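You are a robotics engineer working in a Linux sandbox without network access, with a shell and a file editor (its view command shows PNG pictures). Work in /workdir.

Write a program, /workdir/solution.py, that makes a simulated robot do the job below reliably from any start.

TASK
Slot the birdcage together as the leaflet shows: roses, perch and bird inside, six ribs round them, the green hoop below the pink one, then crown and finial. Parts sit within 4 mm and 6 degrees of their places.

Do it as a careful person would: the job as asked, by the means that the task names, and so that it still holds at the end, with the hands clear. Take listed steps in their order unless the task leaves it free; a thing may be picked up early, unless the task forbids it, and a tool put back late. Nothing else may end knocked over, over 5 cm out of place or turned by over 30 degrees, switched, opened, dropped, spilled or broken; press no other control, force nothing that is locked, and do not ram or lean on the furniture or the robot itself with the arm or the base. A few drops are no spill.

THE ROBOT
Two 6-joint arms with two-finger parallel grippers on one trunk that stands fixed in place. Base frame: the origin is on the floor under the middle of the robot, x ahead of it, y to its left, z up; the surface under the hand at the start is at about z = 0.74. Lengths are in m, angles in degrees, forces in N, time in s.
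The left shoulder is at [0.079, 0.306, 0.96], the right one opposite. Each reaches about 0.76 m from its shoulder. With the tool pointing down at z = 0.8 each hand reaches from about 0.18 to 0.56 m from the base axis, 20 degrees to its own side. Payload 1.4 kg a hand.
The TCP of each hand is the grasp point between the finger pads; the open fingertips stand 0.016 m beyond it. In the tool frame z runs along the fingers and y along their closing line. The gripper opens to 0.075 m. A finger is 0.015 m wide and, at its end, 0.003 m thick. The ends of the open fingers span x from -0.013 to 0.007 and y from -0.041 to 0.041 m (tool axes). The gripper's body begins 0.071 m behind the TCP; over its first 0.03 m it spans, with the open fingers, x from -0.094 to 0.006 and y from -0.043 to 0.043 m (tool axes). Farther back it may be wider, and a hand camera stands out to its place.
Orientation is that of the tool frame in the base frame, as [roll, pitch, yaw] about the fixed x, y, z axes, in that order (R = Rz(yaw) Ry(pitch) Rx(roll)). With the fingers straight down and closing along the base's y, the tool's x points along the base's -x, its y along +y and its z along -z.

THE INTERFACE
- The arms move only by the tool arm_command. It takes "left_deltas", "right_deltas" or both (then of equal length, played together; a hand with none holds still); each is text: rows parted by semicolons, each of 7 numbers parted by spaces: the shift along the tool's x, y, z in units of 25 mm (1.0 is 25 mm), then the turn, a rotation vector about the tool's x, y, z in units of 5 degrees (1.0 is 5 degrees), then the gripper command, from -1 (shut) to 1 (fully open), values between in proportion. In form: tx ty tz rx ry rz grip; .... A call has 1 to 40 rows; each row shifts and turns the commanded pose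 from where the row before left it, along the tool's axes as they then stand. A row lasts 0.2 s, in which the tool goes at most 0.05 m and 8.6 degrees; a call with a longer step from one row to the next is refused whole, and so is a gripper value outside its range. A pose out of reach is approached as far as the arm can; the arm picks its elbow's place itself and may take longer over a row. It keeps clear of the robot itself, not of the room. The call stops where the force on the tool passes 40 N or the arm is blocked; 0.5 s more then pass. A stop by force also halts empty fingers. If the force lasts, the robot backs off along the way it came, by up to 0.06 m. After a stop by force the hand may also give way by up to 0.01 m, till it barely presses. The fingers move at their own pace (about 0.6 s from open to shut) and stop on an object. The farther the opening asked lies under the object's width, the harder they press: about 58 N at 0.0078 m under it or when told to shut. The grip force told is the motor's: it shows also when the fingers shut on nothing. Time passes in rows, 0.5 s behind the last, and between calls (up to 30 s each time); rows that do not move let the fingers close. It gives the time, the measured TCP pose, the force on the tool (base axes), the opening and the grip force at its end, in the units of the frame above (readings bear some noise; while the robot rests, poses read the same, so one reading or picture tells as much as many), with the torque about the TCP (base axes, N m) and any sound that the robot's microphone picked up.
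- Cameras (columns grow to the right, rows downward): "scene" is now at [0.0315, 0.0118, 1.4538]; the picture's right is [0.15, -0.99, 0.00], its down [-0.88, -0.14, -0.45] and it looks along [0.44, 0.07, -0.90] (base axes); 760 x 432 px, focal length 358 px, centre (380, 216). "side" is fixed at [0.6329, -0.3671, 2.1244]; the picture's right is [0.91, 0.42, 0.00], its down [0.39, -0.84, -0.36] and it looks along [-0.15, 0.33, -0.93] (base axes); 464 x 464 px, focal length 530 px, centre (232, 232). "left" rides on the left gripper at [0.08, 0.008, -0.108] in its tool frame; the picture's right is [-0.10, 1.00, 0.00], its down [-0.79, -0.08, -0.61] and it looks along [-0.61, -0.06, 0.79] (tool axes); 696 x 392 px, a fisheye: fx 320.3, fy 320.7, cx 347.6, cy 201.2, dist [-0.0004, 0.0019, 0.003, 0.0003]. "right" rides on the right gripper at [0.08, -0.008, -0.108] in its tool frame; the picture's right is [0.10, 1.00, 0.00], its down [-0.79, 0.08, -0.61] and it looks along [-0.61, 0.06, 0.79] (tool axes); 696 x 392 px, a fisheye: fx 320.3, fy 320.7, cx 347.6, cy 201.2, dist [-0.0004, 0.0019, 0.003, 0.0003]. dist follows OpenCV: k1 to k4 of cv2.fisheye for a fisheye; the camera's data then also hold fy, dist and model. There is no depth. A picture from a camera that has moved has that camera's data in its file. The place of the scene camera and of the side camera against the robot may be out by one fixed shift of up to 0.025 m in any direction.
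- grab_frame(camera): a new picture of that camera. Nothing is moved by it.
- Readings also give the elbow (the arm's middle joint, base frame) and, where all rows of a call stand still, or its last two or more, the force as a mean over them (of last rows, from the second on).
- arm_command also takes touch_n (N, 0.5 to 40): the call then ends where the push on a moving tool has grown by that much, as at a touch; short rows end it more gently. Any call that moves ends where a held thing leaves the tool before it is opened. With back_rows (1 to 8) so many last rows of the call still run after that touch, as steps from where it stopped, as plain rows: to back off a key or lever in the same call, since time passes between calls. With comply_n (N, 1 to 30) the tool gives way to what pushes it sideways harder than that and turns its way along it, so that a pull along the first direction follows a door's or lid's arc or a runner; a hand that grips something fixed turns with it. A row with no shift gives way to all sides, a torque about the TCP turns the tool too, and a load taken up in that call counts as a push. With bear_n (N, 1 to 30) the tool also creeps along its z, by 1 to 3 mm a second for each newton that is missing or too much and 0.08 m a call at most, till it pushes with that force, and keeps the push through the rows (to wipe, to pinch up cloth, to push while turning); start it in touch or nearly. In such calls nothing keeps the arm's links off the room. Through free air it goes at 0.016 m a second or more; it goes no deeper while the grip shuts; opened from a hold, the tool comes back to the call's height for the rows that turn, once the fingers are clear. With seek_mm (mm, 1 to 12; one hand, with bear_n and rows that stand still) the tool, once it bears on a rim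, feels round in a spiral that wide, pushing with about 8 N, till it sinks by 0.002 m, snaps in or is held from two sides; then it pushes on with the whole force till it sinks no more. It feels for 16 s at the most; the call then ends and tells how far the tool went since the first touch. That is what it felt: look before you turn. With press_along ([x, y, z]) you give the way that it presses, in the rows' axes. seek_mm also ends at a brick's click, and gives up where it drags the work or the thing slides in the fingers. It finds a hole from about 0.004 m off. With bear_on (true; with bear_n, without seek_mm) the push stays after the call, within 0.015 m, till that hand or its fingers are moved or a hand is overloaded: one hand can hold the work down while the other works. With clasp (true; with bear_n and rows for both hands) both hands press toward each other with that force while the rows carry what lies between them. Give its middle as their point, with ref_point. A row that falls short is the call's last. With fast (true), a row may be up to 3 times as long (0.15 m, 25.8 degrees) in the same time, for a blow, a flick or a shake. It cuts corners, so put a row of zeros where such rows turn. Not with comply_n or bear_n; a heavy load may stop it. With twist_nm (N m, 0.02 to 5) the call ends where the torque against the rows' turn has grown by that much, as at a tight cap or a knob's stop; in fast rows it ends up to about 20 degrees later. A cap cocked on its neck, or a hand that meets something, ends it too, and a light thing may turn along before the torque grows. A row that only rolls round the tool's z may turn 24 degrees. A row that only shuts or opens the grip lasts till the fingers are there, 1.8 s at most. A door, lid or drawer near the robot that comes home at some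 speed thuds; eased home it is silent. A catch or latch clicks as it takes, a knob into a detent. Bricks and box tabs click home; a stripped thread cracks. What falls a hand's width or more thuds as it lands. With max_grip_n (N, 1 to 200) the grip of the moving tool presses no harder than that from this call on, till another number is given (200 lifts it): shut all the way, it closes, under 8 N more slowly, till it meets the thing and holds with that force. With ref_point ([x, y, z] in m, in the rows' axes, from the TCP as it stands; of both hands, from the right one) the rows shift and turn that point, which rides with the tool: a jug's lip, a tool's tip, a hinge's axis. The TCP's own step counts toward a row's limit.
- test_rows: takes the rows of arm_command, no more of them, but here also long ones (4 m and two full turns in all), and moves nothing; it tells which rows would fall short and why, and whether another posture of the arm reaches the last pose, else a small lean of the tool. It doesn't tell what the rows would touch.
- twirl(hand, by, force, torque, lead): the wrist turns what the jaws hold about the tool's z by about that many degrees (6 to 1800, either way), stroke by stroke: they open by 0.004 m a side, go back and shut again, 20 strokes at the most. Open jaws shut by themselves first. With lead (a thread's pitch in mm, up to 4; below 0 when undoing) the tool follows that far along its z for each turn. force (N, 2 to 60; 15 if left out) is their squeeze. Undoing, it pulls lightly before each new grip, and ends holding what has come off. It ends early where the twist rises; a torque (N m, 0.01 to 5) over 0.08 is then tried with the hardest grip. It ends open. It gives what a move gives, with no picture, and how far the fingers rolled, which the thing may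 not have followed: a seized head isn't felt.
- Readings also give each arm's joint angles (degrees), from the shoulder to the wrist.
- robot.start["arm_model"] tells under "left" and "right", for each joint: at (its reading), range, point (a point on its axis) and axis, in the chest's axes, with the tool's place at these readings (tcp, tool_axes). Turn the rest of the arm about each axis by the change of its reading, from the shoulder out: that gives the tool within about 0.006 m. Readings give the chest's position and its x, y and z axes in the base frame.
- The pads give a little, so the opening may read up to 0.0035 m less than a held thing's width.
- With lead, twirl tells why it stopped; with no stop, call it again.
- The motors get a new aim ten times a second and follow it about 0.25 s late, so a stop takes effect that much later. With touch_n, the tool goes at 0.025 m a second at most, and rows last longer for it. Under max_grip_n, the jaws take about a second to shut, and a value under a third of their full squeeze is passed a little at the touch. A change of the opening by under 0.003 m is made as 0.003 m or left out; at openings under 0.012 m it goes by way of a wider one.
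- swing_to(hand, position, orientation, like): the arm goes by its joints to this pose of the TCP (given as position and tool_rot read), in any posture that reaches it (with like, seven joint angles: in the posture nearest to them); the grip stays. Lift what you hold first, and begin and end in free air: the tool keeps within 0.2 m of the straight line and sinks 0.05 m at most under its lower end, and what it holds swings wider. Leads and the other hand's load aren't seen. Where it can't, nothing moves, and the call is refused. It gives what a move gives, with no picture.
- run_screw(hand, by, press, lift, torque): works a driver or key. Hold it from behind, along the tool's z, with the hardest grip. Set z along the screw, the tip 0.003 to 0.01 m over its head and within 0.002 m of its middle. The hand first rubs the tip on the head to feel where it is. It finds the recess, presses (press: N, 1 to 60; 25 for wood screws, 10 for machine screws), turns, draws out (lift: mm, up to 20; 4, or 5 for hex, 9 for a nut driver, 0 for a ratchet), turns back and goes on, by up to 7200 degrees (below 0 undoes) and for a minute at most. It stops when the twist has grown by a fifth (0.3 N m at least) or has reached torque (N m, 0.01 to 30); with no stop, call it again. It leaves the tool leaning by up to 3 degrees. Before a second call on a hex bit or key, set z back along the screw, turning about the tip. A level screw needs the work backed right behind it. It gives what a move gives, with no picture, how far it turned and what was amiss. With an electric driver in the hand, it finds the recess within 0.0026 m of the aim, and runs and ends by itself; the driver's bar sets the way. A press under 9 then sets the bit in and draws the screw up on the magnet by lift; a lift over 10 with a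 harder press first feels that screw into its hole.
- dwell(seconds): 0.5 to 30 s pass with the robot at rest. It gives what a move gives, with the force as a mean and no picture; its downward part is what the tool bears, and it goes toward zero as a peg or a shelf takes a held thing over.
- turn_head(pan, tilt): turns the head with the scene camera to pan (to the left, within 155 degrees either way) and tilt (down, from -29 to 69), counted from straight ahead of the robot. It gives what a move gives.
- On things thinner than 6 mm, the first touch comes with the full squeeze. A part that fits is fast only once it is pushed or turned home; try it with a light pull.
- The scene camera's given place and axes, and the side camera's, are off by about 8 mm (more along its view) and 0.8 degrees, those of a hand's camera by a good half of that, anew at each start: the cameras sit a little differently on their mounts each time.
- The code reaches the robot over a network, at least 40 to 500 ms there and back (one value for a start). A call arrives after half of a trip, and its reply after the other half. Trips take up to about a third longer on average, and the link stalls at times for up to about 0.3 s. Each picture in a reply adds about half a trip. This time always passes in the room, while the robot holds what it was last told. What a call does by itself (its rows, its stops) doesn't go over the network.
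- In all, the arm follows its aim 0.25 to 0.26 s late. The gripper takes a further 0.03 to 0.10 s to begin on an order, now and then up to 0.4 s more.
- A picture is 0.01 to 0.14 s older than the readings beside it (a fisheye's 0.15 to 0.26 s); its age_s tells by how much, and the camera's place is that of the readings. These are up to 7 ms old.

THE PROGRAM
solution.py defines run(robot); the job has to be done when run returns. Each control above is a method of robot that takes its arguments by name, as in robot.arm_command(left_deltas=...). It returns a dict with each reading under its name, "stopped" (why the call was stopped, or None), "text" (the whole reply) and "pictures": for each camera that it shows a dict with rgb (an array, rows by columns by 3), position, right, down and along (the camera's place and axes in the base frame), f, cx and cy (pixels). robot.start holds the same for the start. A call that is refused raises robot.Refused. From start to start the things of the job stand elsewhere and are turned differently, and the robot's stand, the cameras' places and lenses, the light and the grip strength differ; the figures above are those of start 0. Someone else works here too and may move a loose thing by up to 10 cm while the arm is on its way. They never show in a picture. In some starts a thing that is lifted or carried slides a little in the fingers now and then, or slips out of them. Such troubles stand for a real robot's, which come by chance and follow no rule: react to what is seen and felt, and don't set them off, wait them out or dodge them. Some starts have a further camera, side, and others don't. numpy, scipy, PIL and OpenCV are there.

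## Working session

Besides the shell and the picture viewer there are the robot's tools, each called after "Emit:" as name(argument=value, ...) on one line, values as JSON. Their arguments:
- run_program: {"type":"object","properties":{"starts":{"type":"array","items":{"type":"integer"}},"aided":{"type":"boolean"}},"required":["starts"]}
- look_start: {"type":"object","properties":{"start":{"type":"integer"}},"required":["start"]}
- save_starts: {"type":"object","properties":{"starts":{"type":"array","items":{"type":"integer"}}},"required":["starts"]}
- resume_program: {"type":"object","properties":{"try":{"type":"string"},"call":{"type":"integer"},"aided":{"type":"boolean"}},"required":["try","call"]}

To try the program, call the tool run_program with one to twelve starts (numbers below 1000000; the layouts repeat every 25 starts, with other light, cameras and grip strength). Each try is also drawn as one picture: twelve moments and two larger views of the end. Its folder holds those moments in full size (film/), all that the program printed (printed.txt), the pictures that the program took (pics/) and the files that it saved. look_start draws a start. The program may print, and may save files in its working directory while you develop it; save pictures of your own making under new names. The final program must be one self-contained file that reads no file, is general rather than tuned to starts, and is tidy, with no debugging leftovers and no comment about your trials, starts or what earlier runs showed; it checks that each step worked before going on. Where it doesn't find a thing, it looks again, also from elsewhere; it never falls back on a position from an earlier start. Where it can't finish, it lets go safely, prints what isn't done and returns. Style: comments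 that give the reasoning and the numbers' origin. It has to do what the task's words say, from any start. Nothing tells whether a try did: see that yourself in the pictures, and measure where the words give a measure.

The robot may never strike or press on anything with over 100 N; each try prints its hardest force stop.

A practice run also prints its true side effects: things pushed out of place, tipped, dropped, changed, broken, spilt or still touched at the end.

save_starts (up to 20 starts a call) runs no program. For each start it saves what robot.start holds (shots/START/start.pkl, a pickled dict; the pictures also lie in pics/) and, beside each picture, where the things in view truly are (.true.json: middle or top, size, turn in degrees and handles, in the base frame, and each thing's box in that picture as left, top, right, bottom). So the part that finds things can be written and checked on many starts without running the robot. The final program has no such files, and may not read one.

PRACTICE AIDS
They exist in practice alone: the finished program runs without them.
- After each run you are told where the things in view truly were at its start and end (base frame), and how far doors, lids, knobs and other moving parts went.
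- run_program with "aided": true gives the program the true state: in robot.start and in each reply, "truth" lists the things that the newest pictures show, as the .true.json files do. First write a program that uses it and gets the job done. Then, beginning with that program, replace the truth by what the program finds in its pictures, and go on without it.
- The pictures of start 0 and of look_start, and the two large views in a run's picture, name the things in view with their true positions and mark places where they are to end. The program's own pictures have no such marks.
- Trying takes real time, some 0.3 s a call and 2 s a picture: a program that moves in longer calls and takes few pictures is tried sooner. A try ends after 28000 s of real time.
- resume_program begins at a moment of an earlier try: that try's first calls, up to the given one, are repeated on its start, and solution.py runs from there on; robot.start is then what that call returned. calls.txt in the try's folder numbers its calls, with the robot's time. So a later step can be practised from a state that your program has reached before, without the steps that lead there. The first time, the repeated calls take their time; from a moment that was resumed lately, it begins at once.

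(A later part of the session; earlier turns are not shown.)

```bash
cd /workdir; cat src/d_arm.py src/e_shapes.py
```

```text
# ----------------------------------------------------------------------------------------------
# The arms. Link lengths are those of robot.start["arm_model"]; poses here are in the base frame.
# Joints: azimuth, shoulder, elbow, wrist pitch, wrist yaw, roll.
# ----------------------------------------------------------------------------------------------

HANDS = ("left", "right")
OTHER = {"left": "right", "right": "left"}
SHOULDER = {"left": np.array([60.0, 300, 960]), "right": np.array([60.0, -300, 960])}
SHOULDER_OUT, UPPER_ARM, WRIST_LINK = 20, 264, 74
FOREARM, FOREARM_BEND = np.hypot(245, 60), np.arctan2(60, 245)
WRIST_TO_TCP = np.array([44, 0, 166.3])
JOINT_LOW = np.array([-140, -88, 14, -88, -88, -118.0])   # an elbow under 14 degrees is past stretched
JOINT_HIGH = np.array([140, 118, 175, 88, 88, 118.0])


def about(axis, radians):
    """Rotation matrices about one coordinate axis, for an array of angles."""
    c, s = np.cos(radians), np.sin(radians)
    i, j = (axis + 1) % 3, (axis + 2) % 3
    R = np.zeros(np.shape(radians) + (3, 3))
    R[..., axis, axis], R[..., i, i], R[..., j, j], R[..., j, i], R[..., i, j] = 1, c, c, s, -s
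    return R


def joints_for(hand, T):
    """Joint angles for an array of tool poses, and how many degrees each stays clear of the limits."""
    R, wrist = T[..., :3, :3], T[..., :3, 3] - T[..., :3, :3] @ WRIST_TO_TCP - SHOULDER[hand]
    azimuth = np.arctan2(wrist[..., 1], wrist[..., 0])
    R = about(2, -azimuth) @ R
    yaw, pitch = np.arcsin(np.clip(R[..., 1, 2], -1, 1)), np.arctan2(-R[..., 2, 2], R[..., 0, 2])
    out = np.hypot(wrist[..., 0], wrist[..., 1]) - SHOULDER_OUT - WRIST_LINK * np.cos(pitch)
    up = wrist[..., 2] + WRIST_LINK * np.sin(pitch)
    span = np.hypot(out, up)
    inner = np.arccos(np.clip((UPPER_ARM ** 2 + FOREARM ** 2 - span ** 2) / (2 * UPPER_ARM * FOREARM), -1, 1))
    shoulder = np.arctan2(out, up) - np.arctan2(FOREARM * np.sin(inner), UPPER_ARM - FOREARM * np.cos(inner))
    elbow = np.pi - inner + FOREARM_BEND
    rest = about(1, -np.pi / 2) @ about(2, -yaw) @ about(1, -pitch) @ R
    q = np.degrees(np.stack([azimuth, shoulder, elbow, pitch - shoulder - elbow + np.pi / 2, yaw,
                             np.arctan2(rest[..., 1, 0], rest[..., 0, 0])], -1))
    room = np.minimum(q - JOINT_LOW, JOINT_HIGH - q)
    room[..., 2] -= 15 * (q[..., 2] < 60)                 # near full stretch a few mm cost many degrees
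    return q, room.min(-1)


def chain(hand, joints):
    """For an array of postures: a point on each joint's axis, the axes, and the tool's pose."""
    q = np.moveaxis(np.radians(joints), -1, 0)
    slope, pitch = q[1] + q[2] - np.pi / 2 - FOREARM_BEND, q[1] + q[2] + q[3] - np.pi / 2
    plane = about(2, q[0])
    falls = np.stack([0 * slope, 0 * slope, q[1] - np.pi / 2, slope, pitch, pitch], -1)
    links = about(1, falls)[..., 0] * np.array([0, SHOULDER_OUT, UPPER_ARM, FOREARM, WRIST_LINK, 0])[:, None]
    points = SHOULDER[hand] + np.cumsum(links, -2) @ np.swapaxes(plane, -1, -2)
    wrist = plane @ about(1, pitch)
    T = np.zeros(np.shape(pitch) + (4, 4))
    T[..., :3, :3] = wrist @ about(2, q[4]) @ about(1, np.pi / 2) @ about(2, q[5])
    T[..., :3, 3], T[..., 3, 3] = points[..., 5, :] + T[..., :3, :3] @ WRIST_TO_TCP, 1
    axes = np.stack([plane[..., 2], plane[..., 1], plane[..., 1], plane[..., 1], wrist[..., 2], T[..., :3, 2]], -2)
    return points, axes, T


def tool_turn(towards, tilt, roll=0.0):
    """The tool leaning from straight down towards a heading, its camera behind and below when roll is 0."""
    return turn(Z * towards) @ turn(-Y * tilt) @ turn(Y * 180) @ turn(Z * roll)


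class ArmError:
    """Learns, from located pictures, how far the true tool pose lies from the one that the motors tell.

    A Gaussian process in the base frame: joint offsets, sag under gravity and a shift of the whole board explain
    most of it; a part that is smooth in the posture and a part that fades with travel take the rest."""

    def __init__(self, hand, read):
        self.hand, self.sights, self.solved = hand, [], None
        self.last_joints, self.travel, self.play = joints_for(hand, read)[0], 0.0, 0.0

    def _after(self, joints):
        """The degrees travelled in all, and the side to which the azimuth's gear play (0.3 degrees) is taken up."""
        change = joints - self.last_joints
        return self.travel + np.abs(change).max(), np.clip(self.play + change[0] / 0.15, -1, 1)

    def moved_to(self, read):
        joints = joints_for(self.hand, read)[0]
        (self.travel, self.play), self.last_joints = self._after(joints), joints

    def _terms(self, read):
        joints = joints_for(self.hand, read)[0]
        points, axes, T = chain(self.hand, joints)
        J = np.c_[np.radians(np.cross(axes, T[:3, 3] - points)), axes].T
        masses = np.array([points[2], points[3], carry(T, [-44, 0, -100])])
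        carried = np.array([[0, 0, 0], [1.5, 1, 1], [0, 1, 1], [0, 0, 1], [0, 0, 1], [0, 0, 0.3]])
        load = (np.einsum("jmk,jk->jm", np.cross(masses - points[:, None], -Z), axes) * carried).sum(1)
        whole = np.eye(6)
        whole[:3, 3:] = np.radians(np.cross(np.eye(3), T[:3, 3] - SHOULDER[self.hand])).T
        travel, play = self._after(joints)
        linear = np.c_[2.0 * J, J * load / [1, 1000, 500, 150, 150, 40], whole * [10, 10, 4, 0.7, 0.7, 1],
                       np.kron(np.eye(2), T[:3, :3]) * [0.7, 0.7, 0.7, 0.3, 0.3, 0.3], 0.1 * play * J[:, 0]]
        return joints, travel, linear, np.c_[J * [0.5, 0.5, 0.7, 1, 1, 1], np.diag([2.5, 2.5, 2.5, 0.2, 0.2, 0.2])]

    @staticmethod
    def _kernel(a, b):
        apart = np.sum(((a[0][:, None] - b[0]) / 35) ** 2, -1)
        near = 0.2 ** 2 * np.exp(-0.5 * apart) + 0.15 ** 2 * np.exp(-np.abs(a[1][:, None] - b[1]) / 60)
        return (np.concatenate(a[2]) @ np.concatenate(b[2]).T
                + np.kron(near, np.ones((6, 6))) * (np.concatenate(a[3]) @ np.concatenate(b[3]).T))

    def learn(self, read, true, covariance):
        self.sights = self.sights[-39:] + [(*self._terms(read), step_between(read, true), covariance)]
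        known = [np.array(column) for column in zip(*self.sights)]
        gain = np.linalg.inv(self._kernel(known, known) + block_diag(*known[5]))
        self.solved = known, gain, gain @ known[4].ravel()

    def true_pose(self, read):
        """The likeliest true pose for a reading, and its covariance."""
        here = [np.array([term]) for term in self._terms(read)]
        if self.solved is None:
            return read, self._kernel(here, here)
        known, gain, weights = self.solved
        link = self._kernel(here, known)
        return nudged(read, link @ weights), self._kernel(here, here) - link @ gain @ link.T

    def reading_for(self, true):
        read = true
        for _ in range(3):
            read = nudged(read, step_between(self.true_pose(read)[0], true))
        return read
# ----------------------------------------------------------------------------------------------
# Shapes. Everything is a union of convex pieces, which serves for outlines, for what hides what, and
# for clearance. Sizes come from close pictures taken against the mat's grid. A part's origin is the
# point where it sits when it is in its place, z up.
# ----------------------------------------------------------------------------------------------

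# Colours after white balance, as log(red/green), log(blue/green), their spreads, and a range of log brightness.
COLOURS = {
    "white": (0.00, 0.03, 0.10, 0.10, -1.2, 0.6),
    "dark": (0.00, 0.00, 0.15, 0.15, -3.0, -1.0),
    "hole": (0.00, 0.00, 0.15, 0.15, -3.0, -0.6),
    "mat": (-0.36, -0.11, 0.10, 0.08, -1.9, -0.3),
    "gold": (0.22, -0.70, 0.16, 0.25, -1.6, 0.4),
    "wood": (0.15, -0.22, 0.14, 0.16, -1.6, 0.4),
    "orange": (0.35, -0.60, 0.20, 0.30, -1.5, 0.3),
    "blue": (-0.45, 0.30, 0.22, 0.14, -1.6, 0.3),
    "rose": (0.48, 0.25, 0.22, 0.14, -2.2, 0.3),
    "stem": (-0.10, -0.35, 0.18, 0.20, -2.8, -0.9),
    "pink": (0.33, 0.08, 0.13, 0.07, -1.5, 0.4),
    "green": (-0.22, -0.26, 0.10, 0.09, -1.5, 0.4),
}
COLOUR_NAMES = list(COLOURS)
COLOUR_TABLE = np.array(list(COLOURS.values()), np.float32)


class Solid:
    """pieces: (corner points, colour). rough(points) tells by how many mm the real outline may stray."""

    def __init__(self, pieces, rough=None):
        hulls = [ConvexHull(corners) for corners, _ in pieces]
        self.corners = [h.points[h.vertices] for h in hulls]
        self.planes = [np.unique(h.equations.round(5), axis=0) for h in hulls]
        self.colours = np.array([COLOUR_NAMES.index(colour) for _, colour in pieces])
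        self.middles = np.array([(c.min(0) + c.max(0)) / 2 for c in self.corners])
        self.radii = np.array([np.linalg.norm(c - m, axis=1).max() for c, m in zip(self.corners, self.middles)])
        self.all_corners = np.vstack(self.corners)
        self.middle = (self.all_corners.min(0) + self.all_corners.max(0)) / 2
        self.radius = np.linalg.norm(self.all_corners - self.middle, axis=1).max()
        self.rough = rough or (lambda points: np.zeros(len(points)))
        self._triangles = np.vstack([h.points[h.simplices] for h in hulls])
        self._skins = {}

    def skin(self, spacing=2.5):
        """Points on the surface, about one to a cube of that size."""
        if spacing not in self._skins:
            sides = self._triangles[:, 1:] - self._triangles[:, :1]
            area = np.linalg.norm(np.cross(sides[:, 0], sides[:, 1]), axis=1) / 2
            dice = np.random.default_rng(0)
            which = dice.choice(len(area), int(6 * area.sum() / spacing ** 2), p=area / area.sum())
            points = np.einsum("nk,nkj->nj", dice.dirichlet((1, 1, 1), len(which)), self._triangles[which])
            self._skins[spacing] = points[np.unique(np.round(points / spacing), axis=0, return_index=True)[1]]
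        return self._skins[spacing]

    def cast(self, T, eye, rays):
        """How far each ray goes till it meets the solid at pose T, and the colour that it meets (-1: none)."""
        eye, rays = (eye - T[:3, 3]) @ T[:3, :3], rays @ T[:3, :3]
        distance, colour = np.full(len(rays), np.inf), np.full(len(rays), -1)
        if not np.any(np.sum((self.middle - eye) ** 2) - (rays @ (self.middle - eye)) ** 2 < self.radius ** 2):
            return distance, colour
        offsets = self.middles - eye
        along = rays @ offsets.T
        near = (np.sum(offsets ** 2, 1) - along ** 2 < self.radii ** 2) & (along > -self.radii)
        for k in np.nonzero(near.any(0))[0]:
            those, planes = np.nonzero(near[:, k])[0], self.planes[k]
            slope = rays[those] @ planes[:, :3].T
            at = -(planes[:, :3] @ eye + planes[:, 3]) / np.where(slope == 0, 1e-12, slope)
            enters, leaves = np.where(slope < 0, at, 0).max(1), np.where(slope >= 0, at, np.inf).min(1)
            hit = (enters < leaves) & (enters < distance[those])
            distance[those[hit]], colour[those[hit]] = enters[hit], self.colours[k]
        return distance, colour


def lathe(profile, sides=20):
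    """Corners of a body of revolution; profile is (z, radius) pairs. The polygon has the circle's mean radius."""
    ring = heading(np.arange(sides) * 360 / sides) * (1 + (np.pi / sides) ** 2 / 3)
    return np.vstack([ring * r + Z * z for z, r in profile])


def block(x, y, z):
    return np.array(list(itertools.product(x, y, z)), float)


def egg(centre, radii, pitch=0.0):
    ball = lathe([(np.sin(a), np.cos(a)) for a in np.radians(np.arange(-80, 81, 20))], 16) * 1.01
    return ball * radii @ turn(-Y * pitch).T + centre


def peg(radius, length, colour="wood"):
    return lathe([(-length, 0.5 * radius), (0.25 * radius - length, 0.85 * radius),
                  (0.6 * radius - length, radius), (0.5, radius)], 12), colour


def make_rose():
    return Solid([peg(2.25, 8, "stem"), (lathe([(0, 6.1), (2, 6.1), (5, 4.8), (7, 4.8)]), "stem"),
                  (lathe([(7, 5.5), (9.5, 8.8), (13, 11.6), (16.5, 13.2), (20, 10.5), (24, 5.5)]), "rose")],
                 rough=lambda p: np.interp(p[:, 2], [6, 13], [0, 1.5]))


def make_perch():
    return Solid([peg(3.5, 10), (lathe([(0, 9), (3.5, 9), (6.5, 6)]), "gold"),
                  (lathe([(6, 6), (18, 6.8), (37, 5.8)]), "gold"), (lathe([(37, 5.8), (42, 8), (51, 8)]), "gold")])


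def make_bird():
    tail = np.vstack([block([-13], [-4.5, 4.5], [11, 13.5]), block([-26], [-6, 6], [17, 19.5])])
    beak = lathe([(0, 2.2), (6.5, 0.3)], 8) @ turn(Y * 90).T + [19.5, 0, 26]
    return Solid([peg(2.5, 8), (lathe([(0, 6), (5, 5)]), "gold"), (egg([1, 0, 14], [17, 10, 11], 20), "blue"),
                  (egg([13.5, 0, 26.7], [7.2, 7.2, 7.2]), "blue"), (beak, "orange"), (tail, "blue"),
                  (egg([-2, 8.8, 15], [13, 2.2, 6], 10), "blue"), (egg([-2, -8.8, 15], [13, 2.2, 6], 10), "blue")])


def make_finial():
    return Solid([peg(2.5, 8), (lathe([(0, 6.5), (2, 6.5), (5, 3.5)]), "white"),
                  (lathe([(5, 3.5), (8, 6), (12, 7.7), (15, 8), (19, 7.4), (24, 5.2), (28, 2.5)]), "white"),
                  (lathe([(28, 2.5), (29.5, 3.6), (32, 0.6)], 12), "white")])


def make_crown():
    return Solid([(lathe([(0, 27.5), (11, 27.5), (15, 25), (18.5, 18), (20.5, 9), (21, 3)], 36), "gold")])


# A rib, as rungs from its outer to its inner edge: (distance from the cage's axis, height over the floor).
RIB_RUNGS = np.array([
    [66, -18, 50, -18], [66, 0, 50, 0], [72, 0, 44.2, 0], [72, 2.5, 44.2, 2.5], [72, 7, 52.7, 7], [72, 25, 54.7, 25],
    [72, 35, 55, 35], [66, 35, 55, 35], [66, 42, 55.2, 42], [66, 70, 52.7, 70], [66, 87, 51.3, 87],
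    [60, 87, 51.3, 87], [60, 105, 50.7, 105], [57.7, 119, 48.7, 117], [51.5, 131, 43.7, 127],
    [42, 142, 33.7, 137], [30.7, 149.5, 21.7, 143], [30.7, 155, 11, 144.5], [20.2, 155, 11, 155],
    [20.2, 161, 11, 161], [17.7, 164.7, 11, 165]])
RIB_THICKNESS = 4


def make_rib():
    """The origin is the middle of the tab at the shoulder; x points out of the cage."""
    pieces = []
    for low, high in zip(RIB_RUNGS, RIB_RUNGS[1:]):
        if (low[1::2] != high[1::2]).any():
            quad = np.r_[low, high].reshape(4, 2)
            pieces.append(([(r - SLOT_RADIUS, side * RIB_THICKNESS / 2, z) for r, z in quad for side in (-1, 1)], "white"))
    return Solid(pieces)


def make_hoop(inner, colour):
    """A flat ring 6 mm thick with a scalloped rim and two tabs along x."""
    pieces = [([heading(a + b) * r + Z * z for b in (-5, 5) for r in (inner + 0.15, inner + 10.5) for z in (0, 6)], colour)
              for a in range(0, 360, 10)]
    pieces += [(block([side * (inner + 8), side * (inner + 35)], [-7, 7], [0, 6]), colour) for side in (-1, 1)]
    return Solid(pieces, rough=lambda p: 1.0 * (np.abs(np.hypot(p[:, 0], p[:, 1]) - inner - 10.5) < 2))


GREEN_INNER, PINK_INNER = 66.5, 60.5
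SOLIDS = {"rose": make_rose(), "perch": make_perch(), "bird": make_bird(), "rib": make_rib(),
          "green hoop": make_hoop(GREEN_INNER, "green"), "pink hoop": make_hoop(PINK_INNER, "pink"),
          "crown": make_crown(), "finial": make_finial()}

FIXTURES = Solid([(lathe([(0, FLOOR_RADIUS), (FLOOR_TOP, FLOOR_RADIUS)], 48), "white"),
                  (lathe([(0, FLOOR_RADIUS + 4), (5, FLOOR_RADIUS + 4)], 48), "white")]
                 + [(block(box[:2], box[2:], [0, top]), "wood") for box, top in BATTENS])

# A finger in the tool's frame, from its tip back: z, x of its back edge, thickness. Its front edge is at x = 6.
FINGER = np.array([[16, -5.4, 2.4], [8, -12.6, 3.85], [0, -19.2, 5.3], [-10, -26, 7], [-20, -37, 10.9],
                   [-33, -54, 16.3], [-48, -95, 22.6], [-66, -95, 28]])
FINGER_FRONT, WIDEST = 6, 75


@functools.lru_cache(64)
def gripper_solid(opening):
    pieces = [(block([-90, 5], [-48, 48], [-88, -62]), "dark"),
              (lathe([(-200, 29), (-88, 29)], 10) - X * 44, "dark")]
    for side in (-1, 1):
        for rows in (FINGER[:4], FINGER[3:6], FINGER[5:]):
            pieces.append(([(x, side * (opening / 2 + y), z) for z, back, thick in rows
                            for x in (FINGER_FRONT, back) for y in (0, thick)], "dark"))
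    return Solid(pieces)
```

```bash
cd /workdir; cat src/f_fit.py src/g_room.py
```

```text
# ----------------------------------------------------------------------------------------------
# Fitting a shape's outline to the edges in one or more pictures
# ----------------------------------------------------------------------------------------------

def likeness(rgb, colour):
    """From 0 to 1: how well white-balanced colours go with an entry (or array of entries) of COLOURS."""
    log, entry = np.log(np.maximum(rgb, 0) + 0.04), COLOUR_TABLE[colour]
    light = np.log(np.maximum(rgb.mean(-1), 0) + 0.04)
    off = (((log[..., 0] - log[..., 1] - entry[..., 0]) / entry[..., 2]) ** 2
           + ((log[..., 2] - log[..., 1] - entry[..., 1]) / entry[..., 3]) ** 2
           + ((light - np.clip(light, entry[..., 4], entry[..., 5])) / 0.2) ** 2)
    return np.exp(-0.5 * np.maximum(off - 1, 0))


def behind_balls(eye, rays, distance, balls):
    offsets = np.reshape(balls[0], (-1, 3)) - eye
    along = rays @ offsets.T
    return ((np.sum(offsets ** 2, 1) - along ** 2 < np.square(balls[1])) & (along > balls[1])
            & (along < np.reshape(distance, (-1, 1)))).any(1)


def in_sight(eye, points, screens, balls, slack=1.0):
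    rays, distance = unit(points - eye), np.linalg.norm(points - eye, axis=1)
    free = ~behind_balls(eye, rays, distance, balls)
    for solid, T in screens:
        free[free] = solid.cast(T, eye, rays[free])[0] > distance[free] - slack
    return free


def unhidden(view, points, screens, slack=1.0):
    """Which points the camera sees past the arms and the given (solid, pose) pairs."""
    free = view.shows(view.pixels(points))
    free[free] = in_sight(view.T[:3, 3], points[free], screens, view.arms, slack)
    return free


def outline(solid, T, view, screens=(), pitch=2.0):
    """Visible outline points about pitch pixels apart: place, outward direction, colour inside, roughness."""
    eye = view.T[:3, 3]
    local_eye = (eye - T[:3, 3]) @ T[:3, :3]
    points, outward, colours = [], [], []
    for corners, middle, colour in zip(solid.corners, solid.middles, solid.colours):
        sight, offsets = unit(middle - local_eye), corners - local_eye
        right = unit(np.array([sight[1] - 0.3 * sight[2], 0.5 * sight[2] - sight[0], 0.3 * sight[0] - 0.5 * sight[1]]))
        flat = offsets @ np.array([right, np.cross(sight, right)]).T / np.maximum(offsets @ sight, 1)[:, None] * view.f[0]
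        loop = cv2.convexHull(flat.astype(np.float32), returnPoints=False)[:, 0]
        loop = np.r_[loop, loop[0]]
        way = np.r_[0, np.cumsum(np.linalg.norm(np.diff(flat[loop], axis=0), axis=1) + 1e-9)]
        stops = np.arange(min(pitch, way[-1]) / 2, way[-1], pitch)
        k = np.searchsorted(way, stops) - 1
        edges = corners[loop[k + 1]] - corners[loop[k]]
        found = corners[loop[k]] + edges * ((stops - way[k]) / (way[k + 1] - way[k]))[:, None]
        points.append(found)
        outward.append(np.cross(edges, found - local_eye))
        colours.append(np.full(len(found), colour))
    local, colours = np.vstack(points), np.concatenate(colours)
    points, outward = carry(T, local), unit(np.vstack(outward)) @ T[:3, :3].T
    distance = np.linalg.norm(points - eye, axis=1)
    pixel = (distance / view.f[0])[:, None] * outward
    keep = solid.cast(T, eye, unit(points + 1.0 * pixel - eye))[1] != colours
    reach, inside = solid.cast(T, eye, unit(points[keep] - 1.0 * pixel[keep] - eye))
    keep[keep] = (inside == colours[keep]) & (reach > distance[keep] - 0.6 * solid.radius - 3)
    for side in (-2, 2):
        keep[keep] = unhidden(view, points[keep] + side * pixel[keep], screens)
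    return points[keep], outward[keep], colours[keep], solid.rough(local[keep])


GRID_LINE = -1      # in place of a colour: a thin light line on the mat rather than an edge


def edge_strength(line, colours):
    """Along rows of colours half a pixel apart: a signal that peaks at edges, and each place's worth as one."""
    inside, outside = (line[:, :-8] + line[:, 1:-7]) / 2, (line[:, 8:] + line[:, 7:-1]) / 2
    change, tint = line[:, 6:-2] + line[:, 5:-3] - line[:, 3:-5] - line[:, 2:-6], unit(inside + outside + 0.05)
    size = np.sqrt(np.sum(change ** 2, -1) + 3 * np.sum(np.cross(change, tint) ** 2, -1))
    # Thin lines and shadows leave the tint alike on both sides, so tint counts more than brightness.
    jump = outside - inside
    contrast = np.sqrt(np.sum(jump ** 2, -1) + 12 * np.sum(np.cross(jump, tint) ** 2, -1))
    contrast /= np.linalg.norm(inside + outside, axis=-1) / 2 + 0.15
    weight = (contrast ** 2 / (contrast ** 2 + 0.2 ** 2) * (0.15 + 0.85 * likeness(inside, colours[:, None]))
              * (1 - 0.5 * likeness(outside, colours[:, None])))
    return size, weight


def line_strength(line):
    light = np.log(line.sum(-1) + 0.1)
    ridge = (light[:, 3:-5] + light[:, 4:-4] + light[:, 5:-3]) / 3 - (light[:, :-8] + light[:, 8:]) / 2
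    sides = np.minimum(*(likeness(side, COLOUR_NAMES.index("mat")) for side in (line[:, :-8], line[:, 8:])))
    return ridge, sides * np.maximum(ridge, 0) ** 2 / (ridge ** 2 + 0.035 ** 2)


def edge_candidates(view, pixels, normals, colours, reach):
    """The four likeliest edges on each search line: offsets (px) and weights from 0 to 1."""
    step = 0.5
    offsets = np.arange(-reach - 3, reach + 3.01, step)
    spots, along = pixels[:, None] + offsets[:, None] * normals[:, None], normals[:, None, ::-1] * [1, -1]
    if colours[0] == GRID_LINE:
        size, weight = line_strength(sum(sample(view.balanced, spots + k * along) for k in (-2.4, -0.8, 0.8, 2.4)) / 4)
    else:
        size, weight = edge_strength(sum(sample(view.balanced, spots + k * along) for k in (-0.5, 0.5)) / 2, colours)
    before, here, after = size[:, :-2], size[:, 1:-1], size[:, 2:]
    weight = weight[:, 1:-1] * ((here > before) & (here >= after))
    places = offsets[5:-5] + step * np.clip((before - after) / np.minimum(2 * (before + after - 2 * here), -1e-9), -1, 1)
    best = np.argsort(-weight, 1)[:, :4]
    return np.take_along_axis(places, best, 1), np.take_along_axis(weight, best, 1)


Fit = collections.namedtuple("Fit", "T covariance support count")


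def fit_edges(outlines, guess, covariance, rounds=4, tries=1500):
    """The pose near guess whose outlines lie best on edges. outlines(T) gives (view, outline) pairs.

    covariance is the guess's, for a step about its origin. support is the share of the outline that found its edge."""
    dice, prior = np.random.default_rng(1), np.linalg.inv(covariance)
    T, spread = guess, covariance
    for round_ in range(rounds):
        J, places, weights, blur = [], [], [], []
        for view, (points, outward, colours, rough) in outlines(T):
            if len(points):
                pixels = view.pixels(points)
                normals = view.pixels(points + 0.1 * outward) - pixels
                scale = np.linalg.norm(normals, axis=1) * 10
                J.append(np.c_[outward, np.radians(np.cross(points - T[:3, 3], outward))] * scale[:, None])
                reach = int(np.clip(2.5 * np.sqrt(np.sum(J[-1] @ spread * J[-1], 1).max()) + 3, 4, 40))
                found = edge_candidates(view, pixels, unit(normals), colours, reach)
                places.append(found[0]), weights.append(found[1]), blur.append(rough * scale)
        if sum(map(len, J)) < 12:
            return Fit(guess, covariance, 0.0, 0)
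        J, places, weights, blur = np.vstack(J), np.vstack(places), np.vstack(weights), np.concatenate(blur)
        home, x = step_between(T, guess), np.zeros(6)
        # Neighbouring points err together: about ten of them count as one measurement.
        worth = 0.1
        if round_ < rounds - 2:
            some = slice(None, None, len(J) // 150 + 1)
            cloud = spread
            for width in (2.5, 1.8, 1.3):
                steps = np.vstack([x, x + dice.standard_normal((tries, 6)) @ np.linalg.cholesky(cloud).T])
                miss = ((steps @ J[some].T)[..., None] - places[some]).astype(np.float32)
                score = (weights[some] * np.exp(-0.5 * miss ** 2 / (width ** 2 + blur[some, None] ** 2))).max(2).mean(1)
                score = 3 * worth * len(J) * score - 0.5 * np.sum((steps - home) @ prior * (steps - home), 1)
                top = steps[np.argsort(-score)[:25]]
                x, cloud = top[0], (top - top[0]).T @ (top - top[0]) / len(top) + 0.003 * spread
        for width in (1.5, 1.5, 1.0, 1.0, 0.8, 0.8):
            variance = (width ** 2 + blur ** 2)[:, None]
            miss = places - (J @ x)[:, None]
            match = weights * np.exp(-0.5 * miss ** 2 / variance)
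            share = worth * match / (match.sum(1, keepdims=True) + 0.12) / (0.4 ** 2 + blur[:, None] ** 2)
            H = (J.T * share.sum(1)) @ J + prior
            x = x + np.linalg.solve(H, J.T @ (share * miss).sum(1) + prior @ (home - x))
        T, spread = nudged(T, x), 0.12 * spread + 4 * np.linalg.inv(H)
    support = np.minimum(1.6 * (weights * np.exp(-0.5 * miss ** 2 / (1.2 ** 2 + blur[:, None] ** 2))).max(1), 1)
    return Fit(T, np.linalg.inv(H), support.mean(), len(J))


def fit_solid(solid, guess, covariance, views, screens=(), **options):
    """Each view brings its own fingers as screens; further screens are whatever else may stand in the way."""
    pitch = 2.0 if solid.radius < 50 else 3.5
    return fit_edges(lambda T: [(v, outline(solid, T, v, [*v.screens, *screens], pitch)) for v in views],
                     guess, covariance, **options)


def board_marks():
    """Points 1 mm apart on the board's sharp edges and grid lines: place, tangent, outward direction, colour."""
    marks = []

    def line(a, b, colour):
        a, b = np.array(a, float), np.array(b, float)
        count = int(np.linalg.norm(b - a))
        marks.append(np.c_[a + (np.arange(count)[:, None] + 0.5) / count * (b - a),
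                           np.tile(np.r_[unit(b - a), np.cross(unit(b - a), Z), colour], (count, 1))])

    def box(sides, z, colour, T=np.eye(4)):
        corners = carry(T, [(sides[i], sides[j], z) for i, j in ((0, 2), (1, 2), (1, 3), (0, 3), (0, 2))])
        for a, b in zip(corners, corners[1:]):
            line(a, b, COLOUR_NAMES.index(colour))

    def circle(centre, radius, colour):
        out = heading(np.arange(0, 360, 57.3 / radius))
        marks.append(np.c_[centre + radius * out, np.cross(Z, out), out, np.full(len(out), COLOUR_NAMES.index(colour))])

    box(MAT, 0, "mat"), box(RACK, RACK_TOP, "wood"), box(STRIP, STRIP_TOP, "wood")
    circle(Z * FLOOR_TOP, FLOOR_RADIUS, "white"), circle(Z * FLOOR_TOP, 3.55, "hole")
    for angle in (60, -60, 180):
        circle(heading(angle) * ROSE_RADIUS + Z * FLOOR_TOP, 2.6, "hole")
    for angle in range(30, 360, 60):
        box((SLOT_RADIUS - 8.1, SLOT_RADIUS + 8.1, -2, 2), FLOOR_TOP, "hole", pose(turn(Z * angle)))
    for x in np.arange(GRID[0], GRID[1] + 1, CELL):
        line((x, GRID[2], 0), (x, GRID[3], 0), GRID_LINE)
    for y in np.arange(GRID[2], GRID[3] + 1, CELL):
        line((GRID[0], y, 0), (GRID[1], y, 0), GRID_LINE)
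    marks = np.vstack(marks)
    return marks[:, :3], marks[:, 3:6], marks[:, 6:9], marks[:, 9].astype(int)


MARKS = board_marks()
LOCATED = 0.58          # a true fit of the board has a support of 0.65 to 0.95, one that is a cell off about 0.5


def locate_camera(view, covariance, screens=()):
    """Fits the board into a picture taken from about view.T. Returns a Fit of the camera's pose."""
    points, tangents, outward, colours = MARKS
    eye, pixels = view.T[:3, 3], view.pixels(points)
    across = unit(np.cross(tangents, points - eye))
    squeeze = np.sum(across * outward, 1)
    across *= np.sign(squeeze)[:, None]
    scale = view.f[0] / np.linalg.norm(points - eye, axis=1)
    # Thinned out evenly in the picture; the floor's holes count most, as they are what the parts go into.
    pitch = np.select([colours == GRID_LINE, colours == COLOUR_NAMES.index("hole")], [9.0, 1.5], 5.0)
    way = np.cumsum(np.minimum(np.linalg.norm(view.pixels(points + tangents) - pixels, axis=1) / pitch, 1))
    keep = (np.diff(np.floor(way), prepend=0) > 0) & view.shows(pixels, 6)
    keep &= np.abs(squeeze) * scale * np.select([colours == GRID_LINE, pitch < 2], [CELL / 7, 4.6 / 2.5], 10) > 1
    keep[keep] = unhidden(view, points[keep] + 0.3 * Z, [(FIXTURES, np.eye(4)), *view.screens, *screens], 3)

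    def outlines(*groups):
        return lambda T: [(view, (carry(T, points[g]), across[g] @ T[:3, :3].T, colours[g], rough + np.zeros(g.sum())))
                          for g, rough in groups]

    holes = pitch < 2
    edges, lines = [(keep & ~holes & (colours != GRID_LINE), 0.6), (keep & holes, 0.1)], [(keep & (colours == GRID_LINE), 0)]
    # The edges say which cell of the grid it is; the grid then gives the fine fit.
    covariance, T = spread_at(covariance, -eye), np.eye(4)
    if np.trace(covariance[:3, :3]) > 3 * 3.0 ** 2:
        coarse = fit_edges(outlines(*edges), T, covariance, 4)
        T, covariance = coarse.T, np.linalg.inv(np.linalg.inv(12 * coarse.covariance) + np.linalg.inv(covariance))
    fit = fit_edges(outlines(*edges, *lines), T, covariance, 3, 600)
    return Fit(inverse(fit.T) @ view.T, spread_at(fit.covariance, eye), fit.support, fit.count)


# Where the hand cameras are meant to sit, as the start's data give it. Each is really some mm off.
MOUNT = {"left": pose(turn([-28.47, -31.37, 91.74]), [79.9, 7.7, -107.6]),
         "right": pose(turn([-30.55, -27.71, 81.08]), [79.9, -7.7, -107.6])}


def find_mount(hand, views):
    """The camera's true place on the gripper, from the outline of the open fingers in its own pictures."""
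    def finger_edges(view, T):
        z, low = np.arange(15, -48, -1.0), np.arange(15, -20, -0.7)
        thick, back = np.interp(-z, -FINGER[:, 0], FINGER[:, 2]), np.interp(low, [-20, -10, 0, 8, 16],
                                                                            [-31.8, -25.6, -19.2, -12.6, -5.4])
        points, outward = [], []
        for side in (-1, 1):
            for curve, out in ((np.c_[0 * z + FINGER_FRONT, side * (view.opening / 2 + thick), z], side * Y),
                               (np.c_[back, 0 * low + side * view.opening / 2, low], -side * Y)):
                curve = carry(T, curve)
                across = unit(np.cross(np.gradient(curve, axis=0), curve - view.T[:3, 3]))
                points.append(curve), outward.append(across * np.sign(across @ out)[:, None])
        points = np.vstack(points)
        return points, np.vstack(outward), np.full(len(points), COLOUR_NAMES.index("dark")), np.zeros(len(points))

    views = [copy.copy(view) for view in views]
    for view in views:
        view.T = MOUNT[hand]
    fit = fit_edges(lambda T: [(v, finger_edges(v, T)) for v in views], np.eye(4),
                    spread_at(spread_of(4.5, 0.3), -MOUNT[hand][:3, 3]), 5)
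    return inverse(fit.T) @ MOUNT[hand], fit.support
# ----------------------------------------------------------------------------------------------
# Clearance. An arm is a set of balls; what stands around is a cloud of surface points.
# ----------------------------------------------------------------------------------------------

@functools.lru_cache(256)
def gripper_balls(opening):
    """Centres in the tool's frame and radii, for the fingers, the body, the camera and its stalk."""
    balls, z = [], 14.8
    while z > -62:
        back, thick = (np.interp(-z, -FINGER[:, 0], FINGER[:, k]) for k in (1, 2))
        r = thick / 2
        count = int((FINGER_FRONT - back - thick) / max(4, 1.4 * r)) + 2
        balls += [(x, side * (opening / 2 + r), z, r)
                  for x in np.linspace(FINGER_FRONT - r, back + r, count) for side in (-1, 1)]
        z -= max(3.5, 1.3 * r)
    balls += [(x, y, -75, 16) for x in (-8, -30, -52, -76) for y in (-35, -12, 12, 35)]
    balls += [(-44, 0, z, 32) for z in (-105, -130, -155, -180)]
    balls += [(x, 0, -120, 10) for x in (0, 15, 30, 45, 60)] + [(82, y, -110, 22) for y in (-6, 6)]
    balls = np.array(balls)
    return balls[:, :3], balls[:, 3]


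OUTERMOST = np.array([[0, 0, 14, 0], [82, 0, -110, 22], [-44, 0, -180, 32],
                      *([x, y, -75, 16] for x in (-8, -76) for y in (-35, 35))], float)


def place_all(poses, points):
    return points @ np.swapaxes(poses[:, :3, :3], 1, 2) + poses[:, None, :3, 3]


def arm_balls(hand, board, poses, opening):
    """The whole arm's balls in the board's frame, for an array of tool poses."""
    points, axes, _ = chain(hand, joints_for(hand, board @ poses)[0])
    shoulder, elbow, wrist, fork = points[:, 1], points[:, 2], points[:, 3], points[:, 4]
    links = np.stack([shoulder + s * (elbow - shoulder) for s in (0.4, 0.7, 1)]
                     + [elbow + s * (wrist - elbow) for s in (0.2, 0.4, 0.6, 0.8, 1)] + [fork + 42 * axes[:, 4]], 1)
    centres, radii = gripper_balls(round(opening))
    return (np.concatenate([place_all(poses, centres), carry(inverse(board), links)], 1),
            np.r_[radii, 48, 48, 52, 48, 45, 45, 42, 42, 38])


BASE_PLATE_FRONT, BASE_PLATE_Z = 178, (700, 850)          # base frame, with the margin that the robot keeps
LEAFLET_FRONT = MAT[1] + 45                               # the leaflet stands behind the mat


class Room:
    """What a hand has to keep clear of: things as (solid, pose) pairs, and perhaps the other arm's balls."""

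    def __init__(self, board, things, other_arm=None):
        self.board, self.other_arm = board, other_arm
        self.tree = cKDTree(np.vstack([np.zeros((0, 3))] + [carry(T, solid.skin()) for solid, T in things]))

    def arm_gaps(self, centres, radii):
        others, sizes = self.other_arm
        return ((cdist(centres.reshape(-1, 3), others) - sizes).min(1).reshape(centres.shape[:2]) - radii).min(1)

    def gaps(self, centres, radii):
        """The least gap for each row of balls; gaps over 30 mm aren't told apart."""
        gap = np.full(centres.shape[:2], 30.0)
        for those in (radii < 12, radii >= 12):
            if those.any():
                far = 30 + radii[those].max()
                gap[:, those] = np.minimum(self.tree.query(centres[:, those], distance_upper_bound=far)[0], far) - radii[those]
        # It does no harm if a fingertip or a load grazes the mat, so for them it counts as a little lower.
        gap = np.minimum(gap, centres[..., 2] - ground_under(centres) - radii + 2.5 * (radii < 3))
        gap = np.minimum(gap, np.maximum(LEAFLET_FRONT - centres[..., 0], centres[..., 2] - 350) - radii)
        x, _, z = np.moveaxis(carry(self.board, centres), -1, 0)
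        plate = np.hypot(np.maximum(x - BASE_PLATE_FRONT, 0), np.abs(z - np.clip(z, *BASE_PLATE_Z)))
        gap = np.minimum(np.minimum(gap, plate - radii).min(1), 30)
        return gap if self.other_arm is None or not len(gap) else np.minimum(gap, self.arm_gaps(centres, radii))

    def roughly_clear(self, poses, margin):
        """A quick first sieve for tool poses, by the gripper's outermost balls alone."""
        return self.gaps(place_all(poses, OUTERMOST[:, :3]), OUTERMOST[:, 3]) > margin

    def clearance(self, hand, poses, opening, load=None):
        """For each tool pose the least gap round the arm and its load (a solid and its pose in the tool)."""
        if not len(poses):
            return np.zeros(0)
        gap = self.gaps(*arm_balls(hand, self.board, poses, opening))
        if load is not None:
            points = carry(load[1], load[0].skin(5.0))
            gap = np.minimum(gap, self.gaps(place_all(poses, points), np.zeros(len(points))))
        return gap


def straight(A, B, step=10.0):
    """Poses on the straight way from A to B, without A."""
    change = step_between(A, B)
    count = int(max(np.linalg.norm(change[:3]) / step, np.linalg.norm(change[3:]) / 3)) + 1
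    return np.array([nudged(A, change * k / count) for k in range(1, count + 1)])


def by_joints(hand, board, A, B):
    """Poses on the way that turns each joint evenly from A to B, without A."""
    a, b = joints_for(hand, board @ np.array([A, B]))[0]
    count = int(np.abs(b - a).max() / 2) + 1
    return np.concatenate([inverse(board) @ chain(hand, a + np.arange(1, count)[:, None] / count * (b - a))[2], [B]])


def find_way(room, hand, A, B, opening, load=None):
    """A way from A to B that stays in reach and 20 mm clear of everything (less near its ends), or None."""
    ends = room.clearance(hand, np.array([A, B]), opening, load)
    least_room = min(3.0, *joints_for(hand, room.board @ np.array([A, B]))[1]) - 1

    def fine(way):
        if joints_for(hand, room.board @ way)[1].min() < least_room:
            return False
        away = [np.linalg.norm(way[:, :3, 3] - end[:3, 3], axis=1) for end in (A, B)]
        need = np.minimum(20, np.minimum(*(gap - 1.5 + 0.25 * np.maximum(d - 25, 0) for gap, d in zip(ends, away))))
        return all((room.clearance(hand, way[k::4], opening, load) >= need[k::4]).all() for k in range(min(4, len(way))))

    def exits(T):
        return [T] + [shifted(T, Z * up - T[:3, 2] * back)
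                      for up, back in ((40, 0), (15, 40), (90, 0), (60, 60), (150, 0), (130, 70), (220, 30))]

    def length(stops):
        return np.abs(np.diff(joints_for(hand, room.board @ np.array(stops))[0], axis=0)).max(1).sum()

    starts = [T for T in exits(A) if T is A or fine(straight(A, T))]
    goals = [T for T in exits(B) if T is B or fine(straight(B, T))]
    routes = sorted(([a, b] for a in starts for b in goals), key=lambda r: length([A, *r, B]))
    dice, joints = np.random.default_rng(2), joints_for(hand, room.board @ np.array([A, B]))[0]
    detours = []
    for _ in range(150):
        middle = joints.mean(0) + dice.normal(0, [25, 20, 20, 20, 25, 25]) - [0, 15, 0, 0, 0, 0]
        middle = inverse(room.board) @ chain(hand, np.clip(middle, JOINT_LOW + 20, JOINT_HIGH - 10))[2]
        detours.append([starts[dice.integers(len(starts))], middle, goals[dice.integers(len(goals))]])
    for route in itertools.chain(routes, sorted(detours, key=lambda r: length([A, *r, B]))):
        way = np.concatenate([by_joints(hand, room.board, a, b) for a, b in zip(route, route[1:])])
        if fine(way):
            return np.concatenate([straight(A, route[0]), way, straight(route[-1], B)])
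    return None
```

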